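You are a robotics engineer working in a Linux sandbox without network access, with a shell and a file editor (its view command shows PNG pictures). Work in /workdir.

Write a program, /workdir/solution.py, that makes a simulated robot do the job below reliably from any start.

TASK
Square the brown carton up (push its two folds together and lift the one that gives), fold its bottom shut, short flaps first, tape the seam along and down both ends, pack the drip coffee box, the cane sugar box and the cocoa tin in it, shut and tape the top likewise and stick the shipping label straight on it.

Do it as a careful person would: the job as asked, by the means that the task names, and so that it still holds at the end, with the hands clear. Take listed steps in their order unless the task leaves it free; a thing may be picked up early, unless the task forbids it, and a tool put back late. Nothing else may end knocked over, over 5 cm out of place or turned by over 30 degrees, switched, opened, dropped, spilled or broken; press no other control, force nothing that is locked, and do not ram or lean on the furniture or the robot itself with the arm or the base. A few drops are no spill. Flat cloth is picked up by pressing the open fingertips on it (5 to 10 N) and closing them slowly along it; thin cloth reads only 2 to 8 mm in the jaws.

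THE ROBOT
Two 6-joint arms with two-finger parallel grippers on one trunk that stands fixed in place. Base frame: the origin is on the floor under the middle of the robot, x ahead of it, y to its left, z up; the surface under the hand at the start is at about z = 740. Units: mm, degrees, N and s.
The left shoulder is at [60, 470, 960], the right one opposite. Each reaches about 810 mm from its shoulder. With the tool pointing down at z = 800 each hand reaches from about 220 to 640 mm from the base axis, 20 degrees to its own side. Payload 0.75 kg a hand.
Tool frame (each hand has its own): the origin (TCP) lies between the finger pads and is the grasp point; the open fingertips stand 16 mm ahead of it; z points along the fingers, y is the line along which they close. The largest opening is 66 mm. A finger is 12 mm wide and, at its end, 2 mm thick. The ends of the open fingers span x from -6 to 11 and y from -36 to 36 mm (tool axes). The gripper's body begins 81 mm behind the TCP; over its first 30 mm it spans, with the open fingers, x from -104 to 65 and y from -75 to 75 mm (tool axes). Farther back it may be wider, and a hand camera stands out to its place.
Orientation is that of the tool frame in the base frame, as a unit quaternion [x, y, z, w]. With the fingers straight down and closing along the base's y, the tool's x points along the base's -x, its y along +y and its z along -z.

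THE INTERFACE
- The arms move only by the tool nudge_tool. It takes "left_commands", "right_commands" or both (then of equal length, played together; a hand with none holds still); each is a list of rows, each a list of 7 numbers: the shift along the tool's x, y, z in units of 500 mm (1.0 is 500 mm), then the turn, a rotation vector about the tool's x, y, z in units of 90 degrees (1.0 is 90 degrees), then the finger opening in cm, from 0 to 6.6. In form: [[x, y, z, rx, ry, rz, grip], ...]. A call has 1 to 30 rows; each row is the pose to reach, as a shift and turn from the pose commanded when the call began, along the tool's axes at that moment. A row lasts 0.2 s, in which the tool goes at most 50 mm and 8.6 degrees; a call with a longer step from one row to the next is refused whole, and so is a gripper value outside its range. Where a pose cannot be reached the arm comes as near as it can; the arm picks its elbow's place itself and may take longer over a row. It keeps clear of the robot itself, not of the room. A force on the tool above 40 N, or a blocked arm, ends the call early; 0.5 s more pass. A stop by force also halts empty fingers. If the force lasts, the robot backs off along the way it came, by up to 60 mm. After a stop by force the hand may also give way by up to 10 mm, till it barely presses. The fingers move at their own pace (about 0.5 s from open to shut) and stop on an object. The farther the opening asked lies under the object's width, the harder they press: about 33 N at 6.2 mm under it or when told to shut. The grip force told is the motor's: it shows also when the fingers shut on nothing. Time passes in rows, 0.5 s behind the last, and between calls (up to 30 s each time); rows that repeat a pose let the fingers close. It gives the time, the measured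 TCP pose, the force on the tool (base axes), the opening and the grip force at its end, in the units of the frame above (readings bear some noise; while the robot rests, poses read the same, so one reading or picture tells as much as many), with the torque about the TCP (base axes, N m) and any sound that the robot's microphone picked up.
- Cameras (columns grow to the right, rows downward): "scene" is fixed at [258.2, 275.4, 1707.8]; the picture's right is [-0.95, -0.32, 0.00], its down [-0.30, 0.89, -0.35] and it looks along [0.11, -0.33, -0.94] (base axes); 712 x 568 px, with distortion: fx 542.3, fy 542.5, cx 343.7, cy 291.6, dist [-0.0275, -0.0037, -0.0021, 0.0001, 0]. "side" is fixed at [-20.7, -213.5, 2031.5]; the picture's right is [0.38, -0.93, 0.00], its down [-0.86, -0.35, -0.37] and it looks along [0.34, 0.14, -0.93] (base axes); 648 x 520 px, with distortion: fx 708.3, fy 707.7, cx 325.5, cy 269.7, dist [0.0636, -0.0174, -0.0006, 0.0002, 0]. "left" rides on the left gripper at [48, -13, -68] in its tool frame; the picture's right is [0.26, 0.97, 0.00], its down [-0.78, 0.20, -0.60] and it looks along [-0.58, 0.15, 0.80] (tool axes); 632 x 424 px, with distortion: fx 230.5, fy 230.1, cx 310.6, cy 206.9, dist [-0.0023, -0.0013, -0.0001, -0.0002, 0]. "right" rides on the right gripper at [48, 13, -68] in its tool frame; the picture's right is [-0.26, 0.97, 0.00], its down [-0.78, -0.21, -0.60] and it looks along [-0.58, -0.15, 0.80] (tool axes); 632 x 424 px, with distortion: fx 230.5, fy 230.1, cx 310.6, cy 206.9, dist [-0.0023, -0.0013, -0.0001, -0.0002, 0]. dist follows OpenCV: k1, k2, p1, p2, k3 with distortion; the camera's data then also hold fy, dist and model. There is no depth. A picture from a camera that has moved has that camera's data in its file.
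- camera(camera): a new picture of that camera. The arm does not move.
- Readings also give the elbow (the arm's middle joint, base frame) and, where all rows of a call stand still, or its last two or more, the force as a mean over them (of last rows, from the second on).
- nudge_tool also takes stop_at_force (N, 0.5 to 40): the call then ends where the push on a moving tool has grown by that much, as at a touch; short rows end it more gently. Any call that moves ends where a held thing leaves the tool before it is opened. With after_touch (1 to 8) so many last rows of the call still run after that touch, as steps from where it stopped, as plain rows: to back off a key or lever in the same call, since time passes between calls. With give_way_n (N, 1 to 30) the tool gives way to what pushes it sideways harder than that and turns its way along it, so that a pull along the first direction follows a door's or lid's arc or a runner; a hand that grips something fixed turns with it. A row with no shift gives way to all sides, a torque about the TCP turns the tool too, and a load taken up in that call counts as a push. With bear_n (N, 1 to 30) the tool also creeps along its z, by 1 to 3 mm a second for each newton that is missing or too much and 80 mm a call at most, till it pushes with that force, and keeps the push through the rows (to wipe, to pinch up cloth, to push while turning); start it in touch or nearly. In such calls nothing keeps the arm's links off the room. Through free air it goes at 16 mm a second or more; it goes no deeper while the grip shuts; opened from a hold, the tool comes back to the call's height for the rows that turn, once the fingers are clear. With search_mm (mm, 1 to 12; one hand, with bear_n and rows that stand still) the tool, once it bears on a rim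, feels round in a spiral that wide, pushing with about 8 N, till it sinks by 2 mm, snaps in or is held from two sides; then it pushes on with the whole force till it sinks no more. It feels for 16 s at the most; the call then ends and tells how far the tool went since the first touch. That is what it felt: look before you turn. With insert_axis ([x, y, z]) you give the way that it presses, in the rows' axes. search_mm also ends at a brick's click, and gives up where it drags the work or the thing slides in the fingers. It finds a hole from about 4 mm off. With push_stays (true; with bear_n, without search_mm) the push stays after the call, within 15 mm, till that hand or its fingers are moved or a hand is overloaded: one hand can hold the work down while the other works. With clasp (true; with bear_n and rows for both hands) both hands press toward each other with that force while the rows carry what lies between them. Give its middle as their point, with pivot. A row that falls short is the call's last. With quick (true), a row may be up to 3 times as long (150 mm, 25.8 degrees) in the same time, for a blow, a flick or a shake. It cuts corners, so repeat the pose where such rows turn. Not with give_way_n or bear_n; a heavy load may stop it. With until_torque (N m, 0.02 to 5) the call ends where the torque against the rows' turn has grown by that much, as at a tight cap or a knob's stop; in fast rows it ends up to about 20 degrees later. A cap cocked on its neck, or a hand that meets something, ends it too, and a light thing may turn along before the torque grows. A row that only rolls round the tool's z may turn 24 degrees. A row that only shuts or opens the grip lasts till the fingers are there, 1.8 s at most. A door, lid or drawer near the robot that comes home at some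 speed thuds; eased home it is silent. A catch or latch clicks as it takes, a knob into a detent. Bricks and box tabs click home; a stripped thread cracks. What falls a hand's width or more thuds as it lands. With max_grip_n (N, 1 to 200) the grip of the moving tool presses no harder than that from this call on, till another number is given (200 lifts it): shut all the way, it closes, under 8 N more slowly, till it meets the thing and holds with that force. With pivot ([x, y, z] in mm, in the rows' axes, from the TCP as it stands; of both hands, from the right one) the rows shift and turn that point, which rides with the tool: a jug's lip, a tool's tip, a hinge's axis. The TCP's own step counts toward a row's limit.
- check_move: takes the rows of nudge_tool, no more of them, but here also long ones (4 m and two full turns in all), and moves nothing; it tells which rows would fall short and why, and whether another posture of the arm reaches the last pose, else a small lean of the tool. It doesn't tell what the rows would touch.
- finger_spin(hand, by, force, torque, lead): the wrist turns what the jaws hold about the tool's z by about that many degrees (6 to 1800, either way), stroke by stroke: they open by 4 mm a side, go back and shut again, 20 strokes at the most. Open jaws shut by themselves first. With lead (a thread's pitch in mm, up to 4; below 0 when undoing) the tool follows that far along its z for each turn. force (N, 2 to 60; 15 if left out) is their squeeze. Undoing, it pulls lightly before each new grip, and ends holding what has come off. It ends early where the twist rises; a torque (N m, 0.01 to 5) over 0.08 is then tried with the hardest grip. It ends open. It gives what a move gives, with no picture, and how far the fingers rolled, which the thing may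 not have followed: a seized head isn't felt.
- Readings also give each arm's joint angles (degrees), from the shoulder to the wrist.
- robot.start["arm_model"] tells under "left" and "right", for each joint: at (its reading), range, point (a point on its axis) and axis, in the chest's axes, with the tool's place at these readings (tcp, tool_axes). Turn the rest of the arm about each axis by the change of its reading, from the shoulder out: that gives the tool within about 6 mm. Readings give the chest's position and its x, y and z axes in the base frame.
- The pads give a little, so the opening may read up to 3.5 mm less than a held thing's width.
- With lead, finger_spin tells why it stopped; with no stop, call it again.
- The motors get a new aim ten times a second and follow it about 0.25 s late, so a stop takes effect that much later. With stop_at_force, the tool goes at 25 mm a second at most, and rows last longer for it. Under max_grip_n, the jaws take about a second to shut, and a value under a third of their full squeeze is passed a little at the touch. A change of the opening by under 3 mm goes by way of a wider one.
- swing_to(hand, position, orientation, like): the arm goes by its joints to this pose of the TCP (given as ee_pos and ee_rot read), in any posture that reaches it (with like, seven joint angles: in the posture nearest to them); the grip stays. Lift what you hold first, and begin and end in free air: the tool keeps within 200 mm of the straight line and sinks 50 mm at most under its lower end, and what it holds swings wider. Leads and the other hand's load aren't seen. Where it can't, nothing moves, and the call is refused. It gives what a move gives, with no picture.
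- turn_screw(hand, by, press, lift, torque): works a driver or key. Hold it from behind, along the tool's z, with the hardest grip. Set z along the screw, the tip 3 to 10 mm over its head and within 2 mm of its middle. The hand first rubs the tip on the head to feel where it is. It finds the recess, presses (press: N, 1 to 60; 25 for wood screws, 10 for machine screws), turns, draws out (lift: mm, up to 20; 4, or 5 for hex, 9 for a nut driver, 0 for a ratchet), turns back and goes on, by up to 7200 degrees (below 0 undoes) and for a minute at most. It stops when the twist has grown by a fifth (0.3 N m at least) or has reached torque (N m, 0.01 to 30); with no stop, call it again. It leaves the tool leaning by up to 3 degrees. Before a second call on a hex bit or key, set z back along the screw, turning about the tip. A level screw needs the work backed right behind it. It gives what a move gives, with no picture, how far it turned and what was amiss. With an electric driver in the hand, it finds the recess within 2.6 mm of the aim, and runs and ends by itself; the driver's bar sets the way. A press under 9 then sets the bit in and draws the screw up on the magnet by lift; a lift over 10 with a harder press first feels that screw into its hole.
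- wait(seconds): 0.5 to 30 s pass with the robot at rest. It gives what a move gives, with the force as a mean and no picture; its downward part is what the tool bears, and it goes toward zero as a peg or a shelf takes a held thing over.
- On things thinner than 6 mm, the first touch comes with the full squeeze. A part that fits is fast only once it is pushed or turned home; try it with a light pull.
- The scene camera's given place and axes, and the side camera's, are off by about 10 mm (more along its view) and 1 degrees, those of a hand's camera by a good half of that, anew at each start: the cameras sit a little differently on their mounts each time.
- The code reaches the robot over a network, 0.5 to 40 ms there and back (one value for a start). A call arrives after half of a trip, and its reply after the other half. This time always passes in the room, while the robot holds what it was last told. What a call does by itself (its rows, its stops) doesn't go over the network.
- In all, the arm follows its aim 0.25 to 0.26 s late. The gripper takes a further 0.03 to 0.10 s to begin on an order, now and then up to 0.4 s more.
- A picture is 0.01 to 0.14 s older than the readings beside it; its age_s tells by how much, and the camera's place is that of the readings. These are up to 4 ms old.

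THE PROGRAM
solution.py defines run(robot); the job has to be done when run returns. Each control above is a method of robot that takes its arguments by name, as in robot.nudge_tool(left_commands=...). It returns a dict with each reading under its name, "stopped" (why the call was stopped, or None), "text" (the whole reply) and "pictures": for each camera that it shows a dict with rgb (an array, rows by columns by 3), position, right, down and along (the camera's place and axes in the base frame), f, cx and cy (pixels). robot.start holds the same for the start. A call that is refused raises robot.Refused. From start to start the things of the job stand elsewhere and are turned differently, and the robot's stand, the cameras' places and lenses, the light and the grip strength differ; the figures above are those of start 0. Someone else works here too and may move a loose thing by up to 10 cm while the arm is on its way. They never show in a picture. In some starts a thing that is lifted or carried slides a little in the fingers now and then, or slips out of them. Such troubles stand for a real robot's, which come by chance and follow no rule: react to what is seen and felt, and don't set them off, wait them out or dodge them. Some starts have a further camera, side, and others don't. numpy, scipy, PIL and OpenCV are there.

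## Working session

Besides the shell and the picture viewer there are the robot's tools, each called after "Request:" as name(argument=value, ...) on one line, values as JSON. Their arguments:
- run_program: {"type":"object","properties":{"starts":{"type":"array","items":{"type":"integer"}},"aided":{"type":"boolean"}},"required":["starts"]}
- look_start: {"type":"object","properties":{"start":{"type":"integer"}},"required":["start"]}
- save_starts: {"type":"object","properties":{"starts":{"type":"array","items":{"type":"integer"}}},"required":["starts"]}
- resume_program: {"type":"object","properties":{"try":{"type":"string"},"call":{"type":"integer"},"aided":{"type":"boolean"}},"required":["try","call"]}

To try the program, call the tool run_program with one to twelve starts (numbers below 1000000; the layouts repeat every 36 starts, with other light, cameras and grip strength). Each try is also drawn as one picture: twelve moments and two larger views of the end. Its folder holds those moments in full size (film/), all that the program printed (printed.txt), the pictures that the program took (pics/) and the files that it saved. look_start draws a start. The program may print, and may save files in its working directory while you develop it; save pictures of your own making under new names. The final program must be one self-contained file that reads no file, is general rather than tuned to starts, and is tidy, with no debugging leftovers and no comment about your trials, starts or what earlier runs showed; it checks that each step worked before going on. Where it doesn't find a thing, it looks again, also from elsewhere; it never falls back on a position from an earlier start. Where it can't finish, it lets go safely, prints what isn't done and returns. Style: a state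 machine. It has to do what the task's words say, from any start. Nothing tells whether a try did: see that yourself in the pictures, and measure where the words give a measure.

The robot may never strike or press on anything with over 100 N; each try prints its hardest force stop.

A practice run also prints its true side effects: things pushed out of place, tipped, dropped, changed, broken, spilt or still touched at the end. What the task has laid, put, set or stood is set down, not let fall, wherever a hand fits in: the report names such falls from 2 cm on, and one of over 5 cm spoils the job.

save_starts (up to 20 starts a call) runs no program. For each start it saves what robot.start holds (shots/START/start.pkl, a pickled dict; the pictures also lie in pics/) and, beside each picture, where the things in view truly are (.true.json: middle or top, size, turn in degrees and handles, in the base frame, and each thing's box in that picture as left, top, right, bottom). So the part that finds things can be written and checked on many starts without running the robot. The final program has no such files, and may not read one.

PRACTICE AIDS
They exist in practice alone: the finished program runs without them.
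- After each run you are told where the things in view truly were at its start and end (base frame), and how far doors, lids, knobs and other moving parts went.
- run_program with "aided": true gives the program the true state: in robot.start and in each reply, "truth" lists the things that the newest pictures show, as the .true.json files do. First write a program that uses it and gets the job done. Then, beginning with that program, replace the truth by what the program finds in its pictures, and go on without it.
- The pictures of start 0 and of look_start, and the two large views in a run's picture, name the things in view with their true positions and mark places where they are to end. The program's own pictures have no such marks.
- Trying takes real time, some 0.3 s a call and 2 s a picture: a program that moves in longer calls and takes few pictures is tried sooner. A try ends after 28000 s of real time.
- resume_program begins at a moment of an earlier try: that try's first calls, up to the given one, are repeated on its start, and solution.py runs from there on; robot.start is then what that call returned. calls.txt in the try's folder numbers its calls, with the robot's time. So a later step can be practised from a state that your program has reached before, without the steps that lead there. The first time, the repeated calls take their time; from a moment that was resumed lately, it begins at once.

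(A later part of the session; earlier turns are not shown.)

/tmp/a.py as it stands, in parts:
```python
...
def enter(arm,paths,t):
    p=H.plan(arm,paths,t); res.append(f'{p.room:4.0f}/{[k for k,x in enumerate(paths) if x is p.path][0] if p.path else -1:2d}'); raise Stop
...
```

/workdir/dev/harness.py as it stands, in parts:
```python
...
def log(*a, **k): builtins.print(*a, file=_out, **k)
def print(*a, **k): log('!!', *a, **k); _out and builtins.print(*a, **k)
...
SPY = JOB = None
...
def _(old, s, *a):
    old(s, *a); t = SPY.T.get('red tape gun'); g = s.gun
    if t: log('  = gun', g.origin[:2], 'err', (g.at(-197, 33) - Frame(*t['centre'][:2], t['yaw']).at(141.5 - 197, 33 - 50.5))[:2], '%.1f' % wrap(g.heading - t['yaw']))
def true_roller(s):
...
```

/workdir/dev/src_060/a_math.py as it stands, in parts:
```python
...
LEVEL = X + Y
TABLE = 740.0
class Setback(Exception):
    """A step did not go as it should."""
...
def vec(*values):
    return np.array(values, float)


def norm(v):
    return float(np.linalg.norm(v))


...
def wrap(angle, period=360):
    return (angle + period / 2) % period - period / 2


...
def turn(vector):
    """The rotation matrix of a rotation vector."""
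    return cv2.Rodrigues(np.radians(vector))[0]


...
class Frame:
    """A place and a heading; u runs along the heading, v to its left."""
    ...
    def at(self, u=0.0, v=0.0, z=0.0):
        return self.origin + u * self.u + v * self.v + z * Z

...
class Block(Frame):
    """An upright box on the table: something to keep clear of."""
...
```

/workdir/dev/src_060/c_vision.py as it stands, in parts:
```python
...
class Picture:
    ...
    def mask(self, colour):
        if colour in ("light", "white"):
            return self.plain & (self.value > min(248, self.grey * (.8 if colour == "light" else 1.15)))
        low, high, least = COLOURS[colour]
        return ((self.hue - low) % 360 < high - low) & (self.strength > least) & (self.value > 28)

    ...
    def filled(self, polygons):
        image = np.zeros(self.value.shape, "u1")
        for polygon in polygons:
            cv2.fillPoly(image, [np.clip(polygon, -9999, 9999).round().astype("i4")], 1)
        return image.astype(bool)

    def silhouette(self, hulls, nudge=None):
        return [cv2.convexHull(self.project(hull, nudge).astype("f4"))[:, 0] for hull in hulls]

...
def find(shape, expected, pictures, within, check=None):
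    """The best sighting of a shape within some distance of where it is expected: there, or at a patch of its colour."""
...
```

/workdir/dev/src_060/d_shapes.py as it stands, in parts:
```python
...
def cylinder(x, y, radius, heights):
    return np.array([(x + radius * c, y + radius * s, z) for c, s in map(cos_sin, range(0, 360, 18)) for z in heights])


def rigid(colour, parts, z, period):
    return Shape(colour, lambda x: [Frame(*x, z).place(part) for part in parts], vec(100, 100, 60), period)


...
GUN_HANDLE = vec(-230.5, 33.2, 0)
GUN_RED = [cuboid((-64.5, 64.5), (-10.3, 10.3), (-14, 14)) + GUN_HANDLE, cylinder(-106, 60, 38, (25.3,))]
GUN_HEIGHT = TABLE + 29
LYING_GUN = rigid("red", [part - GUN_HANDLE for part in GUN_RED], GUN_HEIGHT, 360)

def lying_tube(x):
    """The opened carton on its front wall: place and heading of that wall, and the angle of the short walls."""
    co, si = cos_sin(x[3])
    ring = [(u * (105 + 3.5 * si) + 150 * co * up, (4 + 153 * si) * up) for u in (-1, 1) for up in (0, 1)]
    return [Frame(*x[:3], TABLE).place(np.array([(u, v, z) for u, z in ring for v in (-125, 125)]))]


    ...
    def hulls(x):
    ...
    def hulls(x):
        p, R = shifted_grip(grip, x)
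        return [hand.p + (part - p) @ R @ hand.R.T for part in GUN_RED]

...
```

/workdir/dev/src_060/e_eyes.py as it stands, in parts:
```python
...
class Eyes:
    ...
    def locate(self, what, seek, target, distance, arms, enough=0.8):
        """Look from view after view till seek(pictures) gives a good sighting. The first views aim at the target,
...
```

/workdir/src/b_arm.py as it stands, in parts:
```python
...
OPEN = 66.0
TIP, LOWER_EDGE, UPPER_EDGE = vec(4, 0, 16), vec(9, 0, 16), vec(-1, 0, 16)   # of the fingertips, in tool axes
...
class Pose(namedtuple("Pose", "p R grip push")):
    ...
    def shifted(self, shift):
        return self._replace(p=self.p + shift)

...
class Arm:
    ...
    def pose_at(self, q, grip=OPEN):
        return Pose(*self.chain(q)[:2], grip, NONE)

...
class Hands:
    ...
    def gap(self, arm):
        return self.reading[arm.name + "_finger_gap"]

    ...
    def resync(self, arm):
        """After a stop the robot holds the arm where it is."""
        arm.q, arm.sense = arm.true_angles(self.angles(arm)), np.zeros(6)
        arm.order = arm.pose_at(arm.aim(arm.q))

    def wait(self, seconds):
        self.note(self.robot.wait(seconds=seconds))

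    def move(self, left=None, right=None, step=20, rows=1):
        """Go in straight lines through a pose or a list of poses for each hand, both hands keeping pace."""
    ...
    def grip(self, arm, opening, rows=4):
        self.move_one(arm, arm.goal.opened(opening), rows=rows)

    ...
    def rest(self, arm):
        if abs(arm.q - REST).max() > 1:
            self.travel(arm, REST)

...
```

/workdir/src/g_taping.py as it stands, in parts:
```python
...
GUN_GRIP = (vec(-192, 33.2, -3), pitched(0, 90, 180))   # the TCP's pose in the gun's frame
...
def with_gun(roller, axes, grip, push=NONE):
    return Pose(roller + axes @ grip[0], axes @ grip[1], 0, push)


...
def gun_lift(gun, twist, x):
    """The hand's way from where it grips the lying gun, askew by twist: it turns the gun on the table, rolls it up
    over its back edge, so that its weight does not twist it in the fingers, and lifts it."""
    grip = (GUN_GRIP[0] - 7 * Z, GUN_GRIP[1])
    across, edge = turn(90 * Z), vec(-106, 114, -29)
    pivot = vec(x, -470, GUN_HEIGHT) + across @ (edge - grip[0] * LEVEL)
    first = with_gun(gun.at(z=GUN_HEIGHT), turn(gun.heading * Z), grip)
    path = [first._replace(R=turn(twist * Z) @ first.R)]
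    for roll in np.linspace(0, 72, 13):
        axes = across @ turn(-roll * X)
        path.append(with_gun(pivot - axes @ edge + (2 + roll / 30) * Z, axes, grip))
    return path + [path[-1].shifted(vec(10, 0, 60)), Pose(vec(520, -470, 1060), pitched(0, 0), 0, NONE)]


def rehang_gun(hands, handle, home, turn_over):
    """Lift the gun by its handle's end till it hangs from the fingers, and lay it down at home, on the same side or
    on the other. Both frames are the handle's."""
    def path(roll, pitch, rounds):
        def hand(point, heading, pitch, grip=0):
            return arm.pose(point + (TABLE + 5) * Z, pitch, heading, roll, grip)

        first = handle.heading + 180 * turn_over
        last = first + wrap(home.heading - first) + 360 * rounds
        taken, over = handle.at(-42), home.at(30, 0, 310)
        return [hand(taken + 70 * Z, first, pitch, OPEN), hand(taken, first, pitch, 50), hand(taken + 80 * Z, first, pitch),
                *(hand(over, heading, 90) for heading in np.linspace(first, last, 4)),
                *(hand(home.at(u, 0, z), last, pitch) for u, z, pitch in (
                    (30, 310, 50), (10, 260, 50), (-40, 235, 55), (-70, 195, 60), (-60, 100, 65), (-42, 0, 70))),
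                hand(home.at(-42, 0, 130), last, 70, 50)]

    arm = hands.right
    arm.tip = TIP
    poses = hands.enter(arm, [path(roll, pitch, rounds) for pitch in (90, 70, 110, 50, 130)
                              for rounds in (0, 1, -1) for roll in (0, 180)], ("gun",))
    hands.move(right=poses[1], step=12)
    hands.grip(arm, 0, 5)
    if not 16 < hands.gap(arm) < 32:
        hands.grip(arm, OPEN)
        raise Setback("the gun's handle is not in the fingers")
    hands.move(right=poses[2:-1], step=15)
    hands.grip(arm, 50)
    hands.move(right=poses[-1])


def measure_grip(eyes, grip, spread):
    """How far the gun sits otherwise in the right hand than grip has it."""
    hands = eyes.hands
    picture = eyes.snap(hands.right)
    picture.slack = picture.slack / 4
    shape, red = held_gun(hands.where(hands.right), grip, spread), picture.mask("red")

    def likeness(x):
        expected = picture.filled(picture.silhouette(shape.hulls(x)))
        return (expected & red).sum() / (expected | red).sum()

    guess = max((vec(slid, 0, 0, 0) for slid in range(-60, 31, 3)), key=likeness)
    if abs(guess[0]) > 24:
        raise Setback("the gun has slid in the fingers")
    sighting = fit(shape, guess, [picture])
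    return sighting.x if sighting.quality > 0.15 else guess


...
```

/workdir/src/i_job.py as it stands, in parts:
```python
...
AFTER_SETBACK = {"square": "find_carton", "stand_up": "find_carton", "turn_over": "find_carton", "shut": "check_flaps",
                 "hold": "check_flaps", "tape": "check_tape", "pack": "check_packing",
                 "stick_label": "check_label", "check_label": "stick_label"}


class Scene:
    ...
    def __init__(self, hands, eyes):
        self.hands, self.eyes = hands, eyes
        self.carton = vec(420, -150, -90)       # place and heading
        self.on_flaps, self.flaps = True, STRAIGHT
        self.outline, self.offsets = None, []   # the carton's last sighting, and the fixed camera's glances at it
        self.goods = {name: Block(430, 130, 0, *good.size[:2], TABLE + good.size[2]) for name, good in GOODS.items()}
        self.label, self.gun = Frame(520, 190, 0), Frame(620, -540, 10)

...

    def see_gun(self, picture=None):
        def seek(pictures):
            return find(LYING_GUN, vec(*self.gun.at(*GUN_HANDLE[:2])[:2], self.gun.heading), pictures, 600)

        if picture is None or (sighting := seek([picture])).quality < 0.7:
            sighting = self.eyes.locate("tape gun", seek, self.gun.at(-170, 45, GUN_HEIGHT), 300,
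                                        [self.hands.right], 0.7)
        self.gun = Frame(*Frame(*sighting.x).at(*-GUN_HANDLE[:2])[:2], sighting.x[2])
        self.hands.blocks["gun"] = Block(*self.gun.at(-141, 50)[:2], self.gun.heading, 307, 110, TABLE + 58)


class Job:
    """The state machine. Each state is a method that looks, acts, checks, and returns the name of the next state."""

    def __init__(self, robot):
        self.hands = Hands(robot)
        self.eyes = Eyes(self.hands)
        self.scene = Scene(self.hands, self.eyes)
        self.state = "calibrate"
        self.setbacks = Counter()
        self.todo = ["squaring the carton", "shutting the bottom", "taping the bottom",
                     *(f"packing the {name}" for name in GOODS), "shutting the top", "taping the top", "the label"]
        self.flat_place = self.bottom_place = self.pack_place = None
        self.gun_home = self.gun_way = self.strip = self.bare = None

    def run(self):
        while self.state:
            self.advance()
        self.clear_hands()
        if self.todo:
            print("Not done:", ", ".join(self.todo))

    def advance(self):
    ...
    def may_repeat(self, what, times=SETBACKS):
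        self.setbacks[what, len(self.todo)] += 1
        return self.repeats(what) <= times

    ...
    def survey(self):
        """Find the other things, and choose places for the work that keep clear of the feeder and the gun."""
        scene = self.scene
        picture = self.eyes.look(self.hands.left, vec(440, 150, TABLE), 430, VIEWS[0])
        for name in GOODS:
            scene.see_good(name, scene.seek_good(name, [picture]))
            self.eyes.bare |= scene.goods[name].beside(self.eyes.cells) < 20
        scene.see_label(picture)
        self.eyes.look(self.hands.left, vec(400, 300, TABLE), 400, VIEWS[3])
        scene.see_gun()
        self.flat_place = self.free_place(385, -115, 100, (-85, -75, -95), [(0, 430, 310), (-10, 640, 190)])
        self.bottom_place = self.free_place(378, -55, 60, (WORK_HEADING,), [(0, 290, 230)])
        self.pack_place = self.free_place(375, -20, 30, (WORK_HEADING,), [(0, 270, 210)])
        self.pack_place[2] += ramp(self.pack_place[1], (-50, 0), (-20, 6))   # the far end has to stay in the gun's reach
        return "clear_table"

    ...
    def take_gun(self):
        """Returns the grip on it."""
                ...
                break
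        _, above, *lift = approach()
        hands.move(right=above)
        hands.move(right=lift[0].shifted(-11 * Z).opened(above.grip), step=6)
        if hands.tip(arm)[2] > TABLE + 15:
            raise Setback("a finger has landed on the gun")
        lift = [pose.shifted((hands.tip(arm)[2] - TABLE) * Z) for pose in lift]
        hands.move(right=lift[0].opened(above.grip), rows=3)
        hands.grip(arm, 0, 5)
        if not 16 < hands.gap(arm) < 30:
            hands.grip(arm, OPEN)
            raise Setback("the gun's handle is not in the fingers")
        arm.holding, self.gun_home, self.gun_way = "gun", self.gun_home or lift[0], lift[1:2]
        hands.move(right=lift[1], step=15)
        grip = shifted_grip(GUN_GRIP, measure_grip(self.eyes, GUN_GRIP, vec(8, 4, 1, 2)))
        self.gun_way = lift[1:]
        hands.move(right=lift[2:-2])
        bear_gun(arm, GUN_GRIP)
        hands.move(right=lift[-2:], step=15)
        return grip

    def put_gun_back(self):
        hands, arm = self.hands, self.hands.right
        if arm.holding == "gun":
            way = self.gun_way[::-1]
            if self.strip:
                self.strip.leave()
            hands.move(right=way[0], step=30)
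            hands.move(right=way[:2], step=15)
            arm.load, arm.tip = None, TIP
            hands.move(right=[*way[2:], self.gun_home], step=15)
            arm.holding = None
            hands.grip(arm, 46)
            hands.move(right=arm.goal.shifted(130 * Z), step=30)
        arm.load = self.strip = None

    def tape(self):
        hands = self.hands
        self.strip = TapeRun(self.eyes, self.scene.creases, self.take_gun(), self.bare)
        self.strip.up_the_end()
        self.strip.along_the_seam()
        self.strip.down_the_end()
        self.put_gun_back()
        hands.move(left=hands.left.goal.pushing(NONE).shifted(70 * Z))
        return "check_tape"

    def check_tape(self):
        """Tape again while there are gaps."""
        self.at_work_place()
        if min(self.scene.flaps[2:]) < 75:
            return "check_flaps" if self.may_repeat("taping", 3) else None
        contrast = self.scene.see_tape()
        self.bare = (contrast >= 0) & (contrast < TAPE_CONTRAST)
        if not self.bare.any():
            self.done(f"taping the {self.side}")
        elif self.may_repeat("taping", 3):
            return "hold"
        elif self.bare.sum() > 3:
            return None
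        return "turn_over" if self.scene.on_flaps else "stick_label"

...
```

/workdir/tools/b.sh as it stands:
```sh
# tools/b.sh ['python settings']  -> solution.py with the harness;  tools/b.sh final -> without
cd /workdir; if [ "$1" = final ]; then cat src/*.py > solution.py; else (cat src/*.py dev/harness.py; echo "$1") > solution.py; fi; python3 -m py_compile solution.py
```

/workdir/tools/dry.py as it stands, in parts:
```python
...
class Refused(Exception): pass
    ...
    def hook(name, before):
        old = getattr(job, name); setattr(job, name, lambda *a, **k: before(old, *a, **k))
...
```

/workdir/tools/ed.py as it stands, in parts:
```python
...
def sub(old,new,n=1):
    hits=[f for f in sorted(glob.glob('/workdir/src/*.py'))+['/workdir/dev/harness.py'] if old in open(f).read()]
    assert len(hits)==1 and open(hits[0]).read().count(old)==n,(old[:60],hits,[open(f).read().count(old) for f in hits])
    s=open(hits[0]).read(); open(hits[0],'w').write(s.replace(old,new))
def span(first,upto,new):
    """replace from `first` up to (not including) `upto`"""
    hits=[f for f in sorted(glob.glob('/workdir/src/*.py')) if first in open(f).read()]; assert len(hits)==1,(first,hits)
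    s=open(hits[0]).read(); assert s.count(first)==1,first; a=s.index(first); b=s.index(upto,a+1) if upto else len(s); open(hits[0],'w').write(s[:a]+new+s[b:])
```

```bash
cd /workdir; cat src/a_math.py; cat tools/dry.py; cat tools/ed.py
```

```text
"""Set up a carton, tape its bottom, pack it, tape its top and label it.

The program has four layers: geometry, the arms (Arm, Hands), vision (Picture, fit, Eyes) and the job
itself, a state machine (Job). Units are mm, degrees, N and s; places are in the base frame.
"""
import itertools
import math
import re
from collections import Counter, namedtuple

import cv2
import numpy as np
from scipy.spatial.transform import Rotation

X, Y, Z = np.eye(3)
NONE = np.zeros(3)
LEVEL = X + Y
TABLE = 740.0


class Setback(Exception):
    """A step did not go as it should."""


# ---------------------------------------------------------------------------------------------- geometry

def vec(*values):
    return np.array(values, float)


def norm(v):
    return float(np.linalg.norm(v))


def unit(v):
    return v / norm(v)


def wrap(angle, period=360):
    return (angle + period / 2) % period - period / 2


def cos_sin(angle):
    return math.cos(math.radians(angle)), math.sin(math.radians(angle))


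def toward(heading):
    return vec(*cos_sin(heading), 0)


def heading_of(v):
    return math.degrees(math.atan2(v[1], v[0]))


def turn(vector):
    """The rotation matrix of a rotation vector."""
    return cv2.Rodrigues(np.radians(vector))[0]


def turn_of(R):
    """The rotation vector of a rotation matrix."""
    if np.trace(R) < -0.9:
        return Rotation.from_matrix(R).as_rotvec(degrees=True)
    sine = vec(R[2, 1] - R[1, 2], R[0, 2] - R[2, 0], R[1, 0] - R[0, 1]) / 2
    return sine * math.degrees(math.atan2(norm(sine), (np.trace(R) - 1) / 2)) / max(norm(sine), 1e-12)


def slerp(A, B, t):
    return A @ turn(turn_of(A.T @ B) * t)


def ramp(x, *knots):
    """The value at x of the broken line through the knots (x, value)."""
    return float(np.interp(x, *zip(*knots)))


def between(keys, parts):
    """The keys after the first, with evenly spaced ones put in; parts(change) tells how many."""
    out = []
    for a, b in itertools.pairwise(np.array(keys, float)):
        n = max(1, math.ceil(parts(b - a)))
        out += [a + (b - a) * k / n for k in range(1, n + 1)]
    return out


class Frame:
    """A place and a heading; u runs along the heading, v to its left."""

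    def __init__(self, x, y, heading, z=0.0):
        self.origin, self.heading = vec(x, y, z), heading
        self.u, self.v = toward(heading), toward(heading + 90)

    def at(self, u=0.0, v=0.0, z=0.0):
        return self.origin + u * self.u + v * self.v + z * Z

    def place(self, points):
        return self.origin + points @ np.array([self.u, self.v, Z])


class Block(Frame):
    """An upright box on the table: something to keep clear of."""

    def __init__(self, x, y, heading, length, width, top=TABLE):
        super().__init__(x, y, heading)
        self.half, self.top = vec(length, width) / 2, top

    def beside(self, points):
        """The signed distance of points from the footprint."""
        d = abs((points - self.origin) @ np.column_stack([self.u, self.v])) - self.half
        return np.linalg.norm(np.maximum(d, 0), axis=-1) + np.minimum(d.max(-1), 0)

    def clearance(self, points):
        return np.maximum(self.beside(points), points[..., 2] - self.top).min()

    def samples(self):
        steps = np.linspace(-1, 1, 5)
        return self.place(np.array([(i * self.half[0], j * self.half[1], 0) for i in steps for j in steps]))

    def gap(self, other):
        return min(self.beside(other.samples()).min(), other.beside(self.samples()).min())


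"""Kinematic dry run of the whole job on the saved layouts: python3 tools/dry.py [-v] layouts..."""
import sys, glob, pickle, random
for f in sorted(glob.glob('/workdir/src/*.py')): exec(compile(open(f).read(), f, 'exec'))
sys.path.insert(0, '/workdir/tools'); from layout import things
np.set_printoptions(precision=0, suppress=True, linewidth=170)
V = '-v' in sys.argv
class Refused(Exception): pass
def dry(s):
    T = things(s % 36); rnd = random.Random(s); W = {}; out = []; worst = {}
    w = T['brown carton inside']; f = Frame(*w['top'][:2], w['yaw']); W['flat'] = vec(*f.at(75, 44)[:2], w['yaw'])
    for n, g in GOODS.items(): t = T[n]; W[g.colour] = vec(*t['centre'][:2], t['yaw'])
    t = T['shipping label']; W['white'] = vec(*t['centre'][:2], wrap(t['yaw'] + 90, 180))
    t = T.get('red tape gun')
    W['gun'] = vec(*Frame(*t['centre'][:2], t['yaw']).at(141.5 - 230.5, 33.2 - 50.5)[:2], t['yaw']) if t else vec(*Frame(rnd.uniform(390, 535), rnd.uniform(-600, -470), h := rnd.uniform(-10, 33)).at(-89, -17)[:2], h)
    class R: start = pickle.load(open(f'/workdir/shots/{s % 36}/start.pkl', 'rb'))
    R.Refused = Refused; job = Job(R); H = job.hands; G = globals(); H.calls = H.rows = 0
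    def note(key, v):
        k = (str(job.state) + ('' if job.scene.on_flaps else '2'), key); worst[k] = min(worst.get(k, 1e9), v)
    def check(arm):
        q = arm.aim(arm.q, arm.goal.push); m = np.minimum(q - LOWEST, HIGHEST - q); note(arm.name[0] + 'J%d' % (m.argmin() + 1), m.min() - 3)
        note(arm.name[0] + 'reach', arm.spare_reach(arm.pose_at(q)) - 3); pts = arm.goal.outline(); note(arm.name[0] + 'table', pts[:9, 2].min() - TABLE - 4)
        note(arm.name[0] + 'trunk', TRUNK.clearance(pts) - 5); note('hands', np.linalg.norm(H.left.goal.outline()[:, None] - H.right.goal.outline(), axis=2).min() - 25)
        note(arm.name[0] + 'D', 60 - norm(arm.pose_at(q).p - arm.goal.p)); note(arm.name[0] + 'sing', abs(q[4]) - 3)
        for n, b in H.blocks.items():
            if n not in ('carton', *H.touch): note(arm.name[0] + '-' + n.split()[-2 if ' box' in n else -1], b.clearance(pts) - 5)
    def play(todo):
        H.calls += math.ceil(len(todo) / 25); H.rows += len(todo)
        for goals in todo:
            for a, g in goals.items(): q = a.q; a.order = a.advance(g); note(a.name[0] + 'jump', 20 - abs(a.q - q).max())
            for a in goals: check(a)
        return []
    def swing(arm, q):
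        H.calls += 1; q0 = arm.q; H.touch = ()
        for t in np.linspace(0, 1, 12):
            arm.q = q0 + (q - q0) * t; arm.goal = arm.pose_at(arm.q, arm.goal.grip); pts = arm.goal.outline()
            for n, b in {**H.blocks, 'trunk': TRUNK}.items(): note(arm.name[0] + 'swing-' + n.split()[-1], b.clearance(pts) - 3)
            note('swing-hands', np.linalg.norm(H.left.goal.outline()[:, None] - H.right.goal.outline(), axis=2).min() - 90)
    H.touch = (); H.play, H.swing, H.wait = play, swing, lambda t: None
    H.where = lambda a: a.goal
    H.tip = lambda a: (p := a.goal.p + a.goal.R @ a.tip) * LEVEL + max(p[2], TABLE) * Z
    H.gap = lambda a: a.goal.grip or (21 if a is H.right and job.state == 'tape' else getattr(H, 'width', 0))
    old_enter = H.enter
    def enter(arm, paths, touching=('carton',)):
        p = H.plan(arm, paths, touching); note(arm.name[0] + 'room', p.room)
        if V: out.append(f'   {job.state} {arm.name} room {p.room:.0f} opt {[k for k, x in enumerate(paths) if x is p.path]} {p.q}')
        r = old_enter(arm, paths, touching); H.touch = touching; return r
    H.enter = enter
    job.eyes.snap = lambda arm: type('P', (), dict(slack=CAMERA_SLACK, n=0)); job.eyes.calibrate = lambda flat: Sighting(FLAT_CARTON, flat, 1, None); job.eyes.overview = lambda *a: None; job.scene.glance = lambda: None; G['measure_grip'] = lambda *a: np.zeros(4)
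    G0 = globals(); G0['tape_contrast'] = lambda *a: np.ones(15); job.scene.in_carton = lambda name: (job.eyes.look(H.left, job.scene.creases.origin, 270, VIEWS[3]) or out.append('   no view'), True)[1]
    job.eyes.bare[:] = (job.eyes.cells[:, 0] > 250) & (job.eyes.cells[:, 1] < EDGES[s % 36])
    def find(shape, expected, pictures, *a):
        key = 'x' if shape.colour in ('white', 'light') and a[0] == 70 else 'flat' if shape is FLAT_CARTON else 'gun' if shape is LYING_GUN else shape.colour
        return Sighting(shape, W.get(key, expected).astype(float).copy(), 1, None)
    G['find'] = find; G['fit'] = lambda shape, guess, *a: Sighting(shape, guess, 1, [None])
    def hook(name, before):
        old = getattr(job, name); setattr(job, name, lambda *a, **k: before(old, *a, **k))
    def carry(old, arm, name, ways, target, *a):
        H.width = 2 * job.scene.goods[name].half[1]; r = old(arm, name, ways, target, *a); d = target(); W[GOODS[name].colour] = vec(*d.origin[:2], d.heading)
        if job.state != 'pack' or not a: out.append(f'   {job.state} {arm.name} {name} to {W[GOODS[name].colour]} spare {job.spare_room(Block(*W[GOODS[name].colour], *GOODS[name].size[:2])):.0f}')
        H.carried = getattr(H, 'carried', 0) + 1
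        if H.carried > 12: raise RuntimeError('endless carrying')
        return r
    hook('carry', carry)
    def slide_(hands, start, end): SLIDE(hands, start, end); W['flat'] = vec(*end.origin[:2], end.heading)
    G['drag_flat'] = slide_
    def edge(s, axis, sense, keys, expected): s.go(*[k for k in keys if k[1 - axis] < expected + 32])
    TapeRun.roll_to_edge = edge; OLDGO = GO
    TapeRun.go = lambda s, *k, **kw: (GO(s, *k, **kw), setattr(s, 'heard_at', s.key[0]), ['snap'] * (k[-1][2] == 54))[2]
    G['print'] = lambda *a: out.append('   !! ' + ' '.join(map(str, a)))
    for name, stub in STUBS.items():
        if hasattr(job, name): setattr(job, name, stub)
    job.run(); del G['print']
    bad = [f'{st}:{k}={v:.0f}' for (st, k), v in worst.items() if v < -0.5 and not any(x in f'{st}:{k}' for x in IGNORE)]
    return f'{s} flat {job.flat_place} bot {job.bottom_place} pack {job.pack_place} carried {getattr(H, "carried", 0) - 3} calls {H.calls} rows {H.rows}\n   ' + ' '.join(bad) + ''.join('\n' + o for o in out)
EDGES = pickle.load(open('/workdir/dev/edges.pkl', 'rb'))
SLIDE, GO = drag_flat, TapeRun.go; STUBS = {}; IGNORE = []
exec(open('/workdir/dev/dry_settings.py').read())
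if __name__ == '__main__':
    from multiprocessing import Pool
    ss = [int(a) for a in sys.argv[1:] if a[0] != '-'] or range(36)
    with Pool(maxtasksperchild=1) as p:
        for r in p.imap(dry, ss): print(r)
import glob
def sub(old,new,n=1):
    hits=[f for f in sorted(glob.glob('/workdir/src/*.py'))+['/workdir/dev/harness.py'] if old in open(f).read()]
    assert len(hits)==1 and open(hits[0]).read().count(old)==n,(old[:60],hits,[open(f).read().count(old) for f in hits])
    s=open(hits[0]).read(); open(hits[0],'w').write(s.replace(old,new))
def span(first,upto,new):
    """replace from `first` up to (not including) `upto`"""
    hits=[f for f in sorted(glob.glob('/workdir/src/*.py')) if first in open(f).read()]; assert len(hits)==1,(first,hits)
    s=open(hits[0]).read(); assert s.count(first)==1,first; a=s.index(first); b=s.index(upto,a+1) if upto else len(s); open(hits[0],'w').write(s[:a]+new+s[b:])
```

```bash
cd /workdir; cat > /tmp/e.py <<'E'
exec(open('/workdir/tools/ed.py').read())
span('GUN_HEIGHT = TABLE + 29','def lying_tube','''GUN_ROLL = cylinder(-106, 60, 54, (-25, 25))
GUN_HEIGHT = TABLE + 29
LYING_GUN = rigid("red", [part - GUN_HANDLE for part in GUN_RED], GUN_HEIGHT, 360)


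def gun_pose(roll, incline, height, colour, part, least):
    """The handle of a gun that has come to rest in some way, and a check that another part shows its colour."""
    def posed(colour, part):
        return rigid(colour, [(part - GUN_HANDLE) @ (turn(-incline * Y) @ turn(roll * X)).T], TABLE + height, 360)

    def check(x, picture):
        outline = picture.silhouette(posed(colour, part).hulls(x))
        return (picture.filled(outline) & picture.mask(colour)).sum() > least * cv2.contourArea(outline[0])

    return posed("red", GUN_RED[0]), check


GUN_POSES = {"hub up": gun_pose(0, 0, 29, "red", GUN_RED[1], 0.75),
             "on edge": gun_pose(-90, 21.5, 33, "card", GUN_ROLL, 0.55),
             "hub down": gun_pose(180, 5, 21, "card", GUN_ROLL, 0.15)}


''')
sub('first = with_gun(gun.at(z=GUN_HEIGHT), turn','first = with_gun(gun.at(*-GUN_HANDLE[:2], GUN_HEIGHT), turn')
span('def rehang_gun(','def measure_grip','''def tip_gun_over(hands, gun):
    """Push a gun that stands on its roll over, so that it comes to lie with its hub up."""
    arm = hands.right
    arm.tip = TIP
    keys = ((80, 190), (80, 88), (-25, 88), (-25, 190))
    hands.move(right=hands.enter(arm, [[arm.pose(gun.at(125, v, TABLE + z), pitch, grip=0) for v, z in keys]
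                                       for pitch in (90, 75, 60, 45)], ("gun",)), step=12)


def grip_handle(hands):
    hands.grip(hands.right, 0, 5)
    if not 16 < hands.gap(hands.right) < 32:
        hands.grip(hands.right, OPEN)
        raise Setback("the gun's handle is not in the fingers")


def rehang_gun(hands, gun, home, hub_down):
    """Lift the gun by its handle's end till it hangs from the fingers, and lay it down at home with its hub up."""
    def path(roll, pitch, rounds):
        def hand(point, heading, pitch, grip=0):
            return arm.pose(point + (TABLE + 5) * Z, pitch, heading, roll, grip)

        first = gun.heading + 180 * hub_down
        last = first + wrap(home.heading - first) + 360 * rounds
        taken = gun.at(-42, 0, 0 if hub_down else 8)
        lowering = ((30, 310, 50), (10, 260, 50), (-40, 235, 55), (-70, 195, 60), (-60, 100, 65), (-42, 10, 70))
        return [hand(taken + 70 * Z, first, pitch, OPEN), hand(taken, first, pitch, 50),
                hand(taken + 80 * Z, first, pitch),
                *(hand(home.at(30, 0, 310), heading, 90) for heading in np.linspace(first, last, 4)),
                *(hand(home.at(u, 0, z), last, pitch) for u, z, pitch in lowering),
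                hand(home.at(-42, 0, 130), last, 70, 50)]

    arm = hands.right
    arm.tip = TIP
    poses = hands.enter(arm, [path(roll, pitch, rounds) for pitch in (90, 70, 110, 50, 130)
                              for rounds in (0, 1, -1) for roll in (0, 180)], ("gun",))
    hands.move(right=poses[1], step=12)
    grip_handle(hands)
    hands.move(right=poses[2:-1], step=15)
    hands.grip(arm, 50)
    hands.move(right=poses[-1])


''')
sub('''        hands.grip(arm, 0, 5)
        if not 16 < hands.gap(arm) < 30:
            hands.grip(arm, OPEN)
            raise Setback("the gun's handle is not in the fingers")
''','''        grip_handle(hands)
''')
sub('Frame(520, 190, 0), Frame(620, -540, 10)','Frame(520, 190, 0), Frame(390, -550, 10)   # the gun\'s frame is its handle\'s')
span('    def see_gun(self, picture=None):','class Job:','''    def place_gun(self, x):
        self.gun = Frame(*x)
        self.hands.blocks["gun"] = Block(*self.gun.at(89, 17)[:2], self.gun.heading, 307, 110, TABLE + 58)

    def see_gun(self, picture=None):
        def seek(pictures):
            return find(LYING_GUN, vec(*self.gun.origin[:2], self.gun.heading), pictures, 600)

        if picture is None or (sighting := seek([picture])).quality < 0.7:
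            sighting = self.eyes.locate("tape gun", seek, self.gun.at(60, 12, GUN_HEIGHT), 300, [self.hands.right], 0.7)
        self.place_gun(sighting.x)

    def see_gun_pose(self):
        """Find the gun however it has come to rest; returns how."""
        def seek(pictures):
            for handle, check in GUN_POSES.values():
                sighting = find(handle, vec(*self.gun.origin[:2], self.gun.heading), pictures, 450, check)
                if sighting.quality > 0.7:
                    break
            return sighting

        sighting = self.eyes.locate("tape gun", seek, self.gun.at(20, 30, GUN_HEIGHT), 370, [self.hands.right])
        self.place_gun(sighting.x)
        return next(pose for pose, (handle, _) in GUN_POSES.items() if handle is sighting.shape)


''')
sub('''        scene.see_gun()
''','''        scene.see_gun()
        self.gun_home = scene.gun
''')
sub('self.gun_home = self.gun_way = self.strip','self.gun_home = self.gun_rest = self.gun_way = self.strip')
sub('arm.holding, self.gun_home, self.gun_way = "gun", self.gun_home or lift[0], lift[1:2]','arm.holding, self.gun_rest, self.gun_way = "gun", self.gun_rest or lift[0], lift[1:2]')
sub('[*way[2:], self.gun_home]','[*way[2:], self.gun_rest]')
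sub('''.shifted(70 * Z))
        return "check_tape"
''','''.shifted(70 * Z))
        return "check_gun"

    def check_gun(self):
        """The gun has to lie as it was found; one that has slipped from the fingers is laid back."""
        pose = self.scene.see_gun_pose()
        gun, home = self.scene.gun, self.gun_home
        at_home = norm(gun.at(90) - home.at(90)) < 45 and abs(wrap(gun.heading - home.heading)) < 25
        if pose == "hub up" and at_home or not self.may_repeat("laying the gun back", 4):
            return "check_tape"
        if pose == "on edge":
            tip_gun_over(self.hands, gun)
        else:
            rehang_gun(self.hands, gun, home, pose == "hub down")
            self.scene.gun = home
        return "check_gun"
''')
sub('"tape": "check_tape", "pack"','"tape": "check_gun", "pack"')
sub("(g.at(-197, 33) - Frame","(g.at(230.5 - 197, 0) - Frame")
E
python3 /tmp/e.py; grep -n "def advance" -A9 src/i_job.py
```

```text
201:    def advance(self):
202-        try:
203-            self.state = getattr(self, self.state)()
204-        except (Setback, self.hands.robot.Refused) as setback:
205-            print(f"{self.state}: {setback}")
206-            self.state = AFTER_SETBACK.get(self.state, self.state) if self.may_repeat(self.state) else None
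207-            self.clear_hands()
208-
209-    def repeats(self, what):
210-        """How often something was repeated since the last step got done."""
```

```bash
cd /workdir; cat > /tmp/e.py <<'E'
exec(open('/workdir/tools/ed.py').read())
sub('''    grip_handle(hands)
    hands.move(right=poses[2:-1], step=15)
    hands.grip(arm, 50)
''','''    grip_handle(hands)
    arm.holding = "gun"
    try:
        hands.move(right=poses[2:-1], step=15)
    finally:
        arm.holding = None
        hands.grip(arm, 50)
''')
sub('''        arm.holding, self.gun_rest, self.gun_way = "gun", self.gun_rest or lift[0], lift[1:2]
''','''        if not self.gun_rest:
            self.gun_home, self.gun_rest = scene.gun, lift[0]
        arm.holding, self.gun_way, self.gun_out = "gun", lift[1:2], True
''')
sub('''        self.gun_home = self.gun_rest = self.gun_way = self.strip = self.bare = None
''','''        self.gun_home = self.gun_rest = self.gun_way = None   # its place, the hand's pose there, and the way up
        self.gun_out, self.strip, self.bare = False, None, None
''')
sub('''        if self.todo:
            print("Not done:", ", ".join(self.todo))
''','''        if undone := self.todo + ["putting the tape gun back"] * self.gun_out:
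            print("Not done:", ", ".join(undone))
''')
sub('''            self.state = AFTER_SETBACK.get(self.state, self.state) if self.may_repeat(self.state) else None
''','''            again = AFTER_SETBACK.get(self.state, self.state)
            self.state = again if self.may_repeat(self.state) else AFTER_GIVING_UP.get(self.state)
''')
sub('''"check_label": "stick_label"}
''','''"check_label": "stick_label"}
AFTER_GIVING_UP = {"check_gun": "check_tape"}   # giving up any other state ends the job
''')
sub('''        at_home = norm(gun.at(90) - home.at(90)) < 45 and abs(wrap(gun.heading - home.heading)) < 25
        if pose == "hub up" and at_home or not self.may_repeat("laying the gun back", 4):
''','''        self.gun_out = (pose != "hub up" or norm(gun.at(90) - home.at(90)) > 45
                        or abs(wrap(gun.heading - home.heading)) > 25)
        if not self.gun_out or not self.may_repeat("laying the gun back"):
''')
E
python3 /tmp/e.py; grep -n "= gun" runs/057_start22/out.txt | head -2; grep -n "= gun" runs/064_start13/out.txt | head -2; ls runs/057_start22/state_7*; ls runs/064_start13/state*
cat > dev/e_gun.py <<'E'
def prep(s):
    s.hands.wait(.5)
    for a in s.hands.arms: s.hands.resync(a); a.goal = a.pose_at(a.q)
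    s.gun_home = s.scene.gun = HOME; s.gun_out = True; s.gun_rest = None
    return 'check_gun'
Job.prep = prep
@hook(Scene, 'see_gun_pose')
def _(old, s):
    r = old(s); t = SPY.T['red tape gun']; log('  = pose', r, s.gun.origin[:2], round(s.gun.heading), 'true', t['handles'][0], t['yaw'], t['tilt']); return r
E
```

```text
19:  = gun [ 681.9 -545. ] err [8.  4.4] -0.1
134:  = gun [ 685.  -545.6] err [11.1  4.6] -0.4
37:    f, tilt = gun_truth(); rehang_gun(s.hands, f, home, True); shots(s)
runs/057_start22/state_703.pkl
runs/057_start22/state_726.pkl
runs/057_start22/state_733.pkl
runs/057_start22/state_738.pkl
runs/057_start22/state_744.pkl
runs/064_start13/state_52.pkl
runs/064_start13/state_64.pkl
```

```bash
cd /workdir; tools/b.sh "$(cat dev/e_gun.py)
HOME=Frame(450,-560,12); STOP=('check_tape',); STATE='prep'
RESUME=('057_start22',726)"
```

```text
(no output)
```

Request:
resume_program(try="057_start22", call=726, aided=true)

```text
start 22: the program ran to its end; ended at 1258 s after 145 calls; force stops 6, the hardest at 51 N; side effects: mo gun on the floor; mo drip on the floor; mo cocoa was dropped, not set down; cocoa tin was let fall 7 cm into its place; picture: runs/066_start22/film.png
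truly, at the start (base frame, mm): brown carton middle [495.0, -105.0, 742.0], turned -92.0 degrees; drip coffee box middle [413.0, 121.0, 761.0], turned -94.0 degrees; brown carton inside top [450.0, -104.0, 818.0], turned -92.0 degrees; cane sugar box middle [408.0, 286.0, 755.0], turned 96.0 degrees; cocoa tin middle [523.0, 109.0, 760.0], turned -174.0 degrees; shipping label middle [597.0, 265.0, 815.0], turned -121.0 degrees; brown carton left bottom flap middle [411.0, -73.0, 748.0], turned to 0.0 degrees (shut 90.0, open 0.0); brown carton front bottom flap middle [406.0, -103.0, 742.0], turned to 0.0 degrees (shut 90.0, open 0.0); brown carton back bottom flap middle [402.0, -253.0, 751.0], turned to 0.0 degrees (shut 90.0, open 0.0); brown carton left wall middle [495.0, -75.0, 748.0], turned to 2.0 degrees (shut 90.0, open 0.0); brown carton back wall middle [491.0, -255.0, 751.0], turned to 178.0 degrees (shut 90.0, open 0.0); brown carton left top flap middle [580.0, -77.0, 748.0], turned to 0.0 degrees (shut 90.0, open 0.0); brown carton front top flap middle [583.0, -108.0, 742.0], turned to 0.0 degrees (shut 90.0, open 0.0); brown carton back top flap middle [579.0, -257.0, 751.0], turned to 0.0 degrees (shut 90.0, open 0.0); label feeder middle [625.0, 248.0, 777.0], turned -121.0 degrees
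truly, at the end (base frame, mm): brown carton middle [355.0, 89.0, 895.0], turned -71.0 degrees; drip coffee box middle [-22.0, -307.0, 26.0], turned -32.0 degrees; brown carton inside top [397.0, 103.0, 819.0], turned -71.0 degrees; cane sugar box middle [350.0, 44.0, 912.0], turned -58.0 degrees; cocoa tin middle [389.0, -53.0, 760.0], turned -167.0 degrees; shipping label middle [597.0, 265.0, 815.0], turned -121.0 degrees
truly, parts that move: brown carton left bottom flap turns from 90 (shut) to 0 (open) degrees: 0 at the start, 0 to 124.2 on the way, 89.6 at the end; brown carton front bottom flap turns from 90 (shut) to 0 (open) degrees: 0 at the start, 0 to 90.3 on the way, 88 at the end; brown carton back bottom flap turns from 90 (shut) to 0 (open) degrees: 0 at the start, -1.4 to 90.3 on the way, 88 at the end; brown carton left wall turns from 90 (shut) to 0 (open) degrees: 2 at the start, 2 to 135 on the way, 92.4 at the end; brown carton back wall turns from 90 (shut) to 0 (open) degrees: 178 at the start, 45 to 178 on the way, 87.6 at the end; brown carton left top flap turns from 90 (shut) to 0 (open) degrees: 0 at the start, -1.1 to 0 on the way, -0.1 at the end; brown carton front top flap turns from 90 (shut) to 0 (open) degrees: 0 at the start, -8 to 2.9 on the way, -2.1 at the end; brown carton back top flap turns from 90 (shut) to 0 (open) degrees: 0 at the start, -2.9 to 17.8 on the way, 5.4 at the end
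check_gun: the tape gun was not found
check_gun: the tape gun was not found
check_gun: the tape gun was not found
check_gun: the tape gun was not found
check_gun: the tape gun was not found
check_gun: the tape gun was not found
Not done: putting the tape gun back
```

```bash
cd /workdir; cat > dev/e_gun.py <<'E'
def stand_gun(s, last=90):
    h = s.hands; s.take_gun(); way = s.gun_way[::-1]
    h.move(right=way[:2], step=15); h.right.load, h.right.tip = None, TIP
    grip = (GUN_GRIP[0] - 7 * Z, GUN_GRIP[1]); across, edge = turn(90 * Z), vec(-106, 114, -29)
    x = 520; pivot = vec(x, -470, GUN_HEIGHT - 29 + 29) + across @ (edge - grip[0] * LEVEL)
    axes = across @ turn(-last * X); p = with_gun(pivot - axes @ edge + (12 + max(0, last - 90)) * Z, axes, grip)
    h.move(right=[p.shifted(40 * Z), p], step=15); h.right.holding = None
    h.grip(h.right, 66); h.move(right=h.right.goal.shifted(-60 * h.right.goal.R[:, 2])); h.move(right=h.right.goal.shifted(150 * Z))
    h.rest(h.right)
def clear_table(s):
    stand_gun(s); return 'check_gun'
Job.clear_table = clear_table
@hook(Scene, 'see_gun_pose')
def _(old, s):
    r = old(s); t = SPY.T['red tape gun']; log('  = pose', r, s.gun.origin[:2], round(s.gun.heading), 'true', t['handles'][0], t['yaw'], t['tilt']); return r
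E
tools/b.sh "$(cat dev/e_gun.py)
STOP=('check_tape',)"
```

```text
(no output)
```

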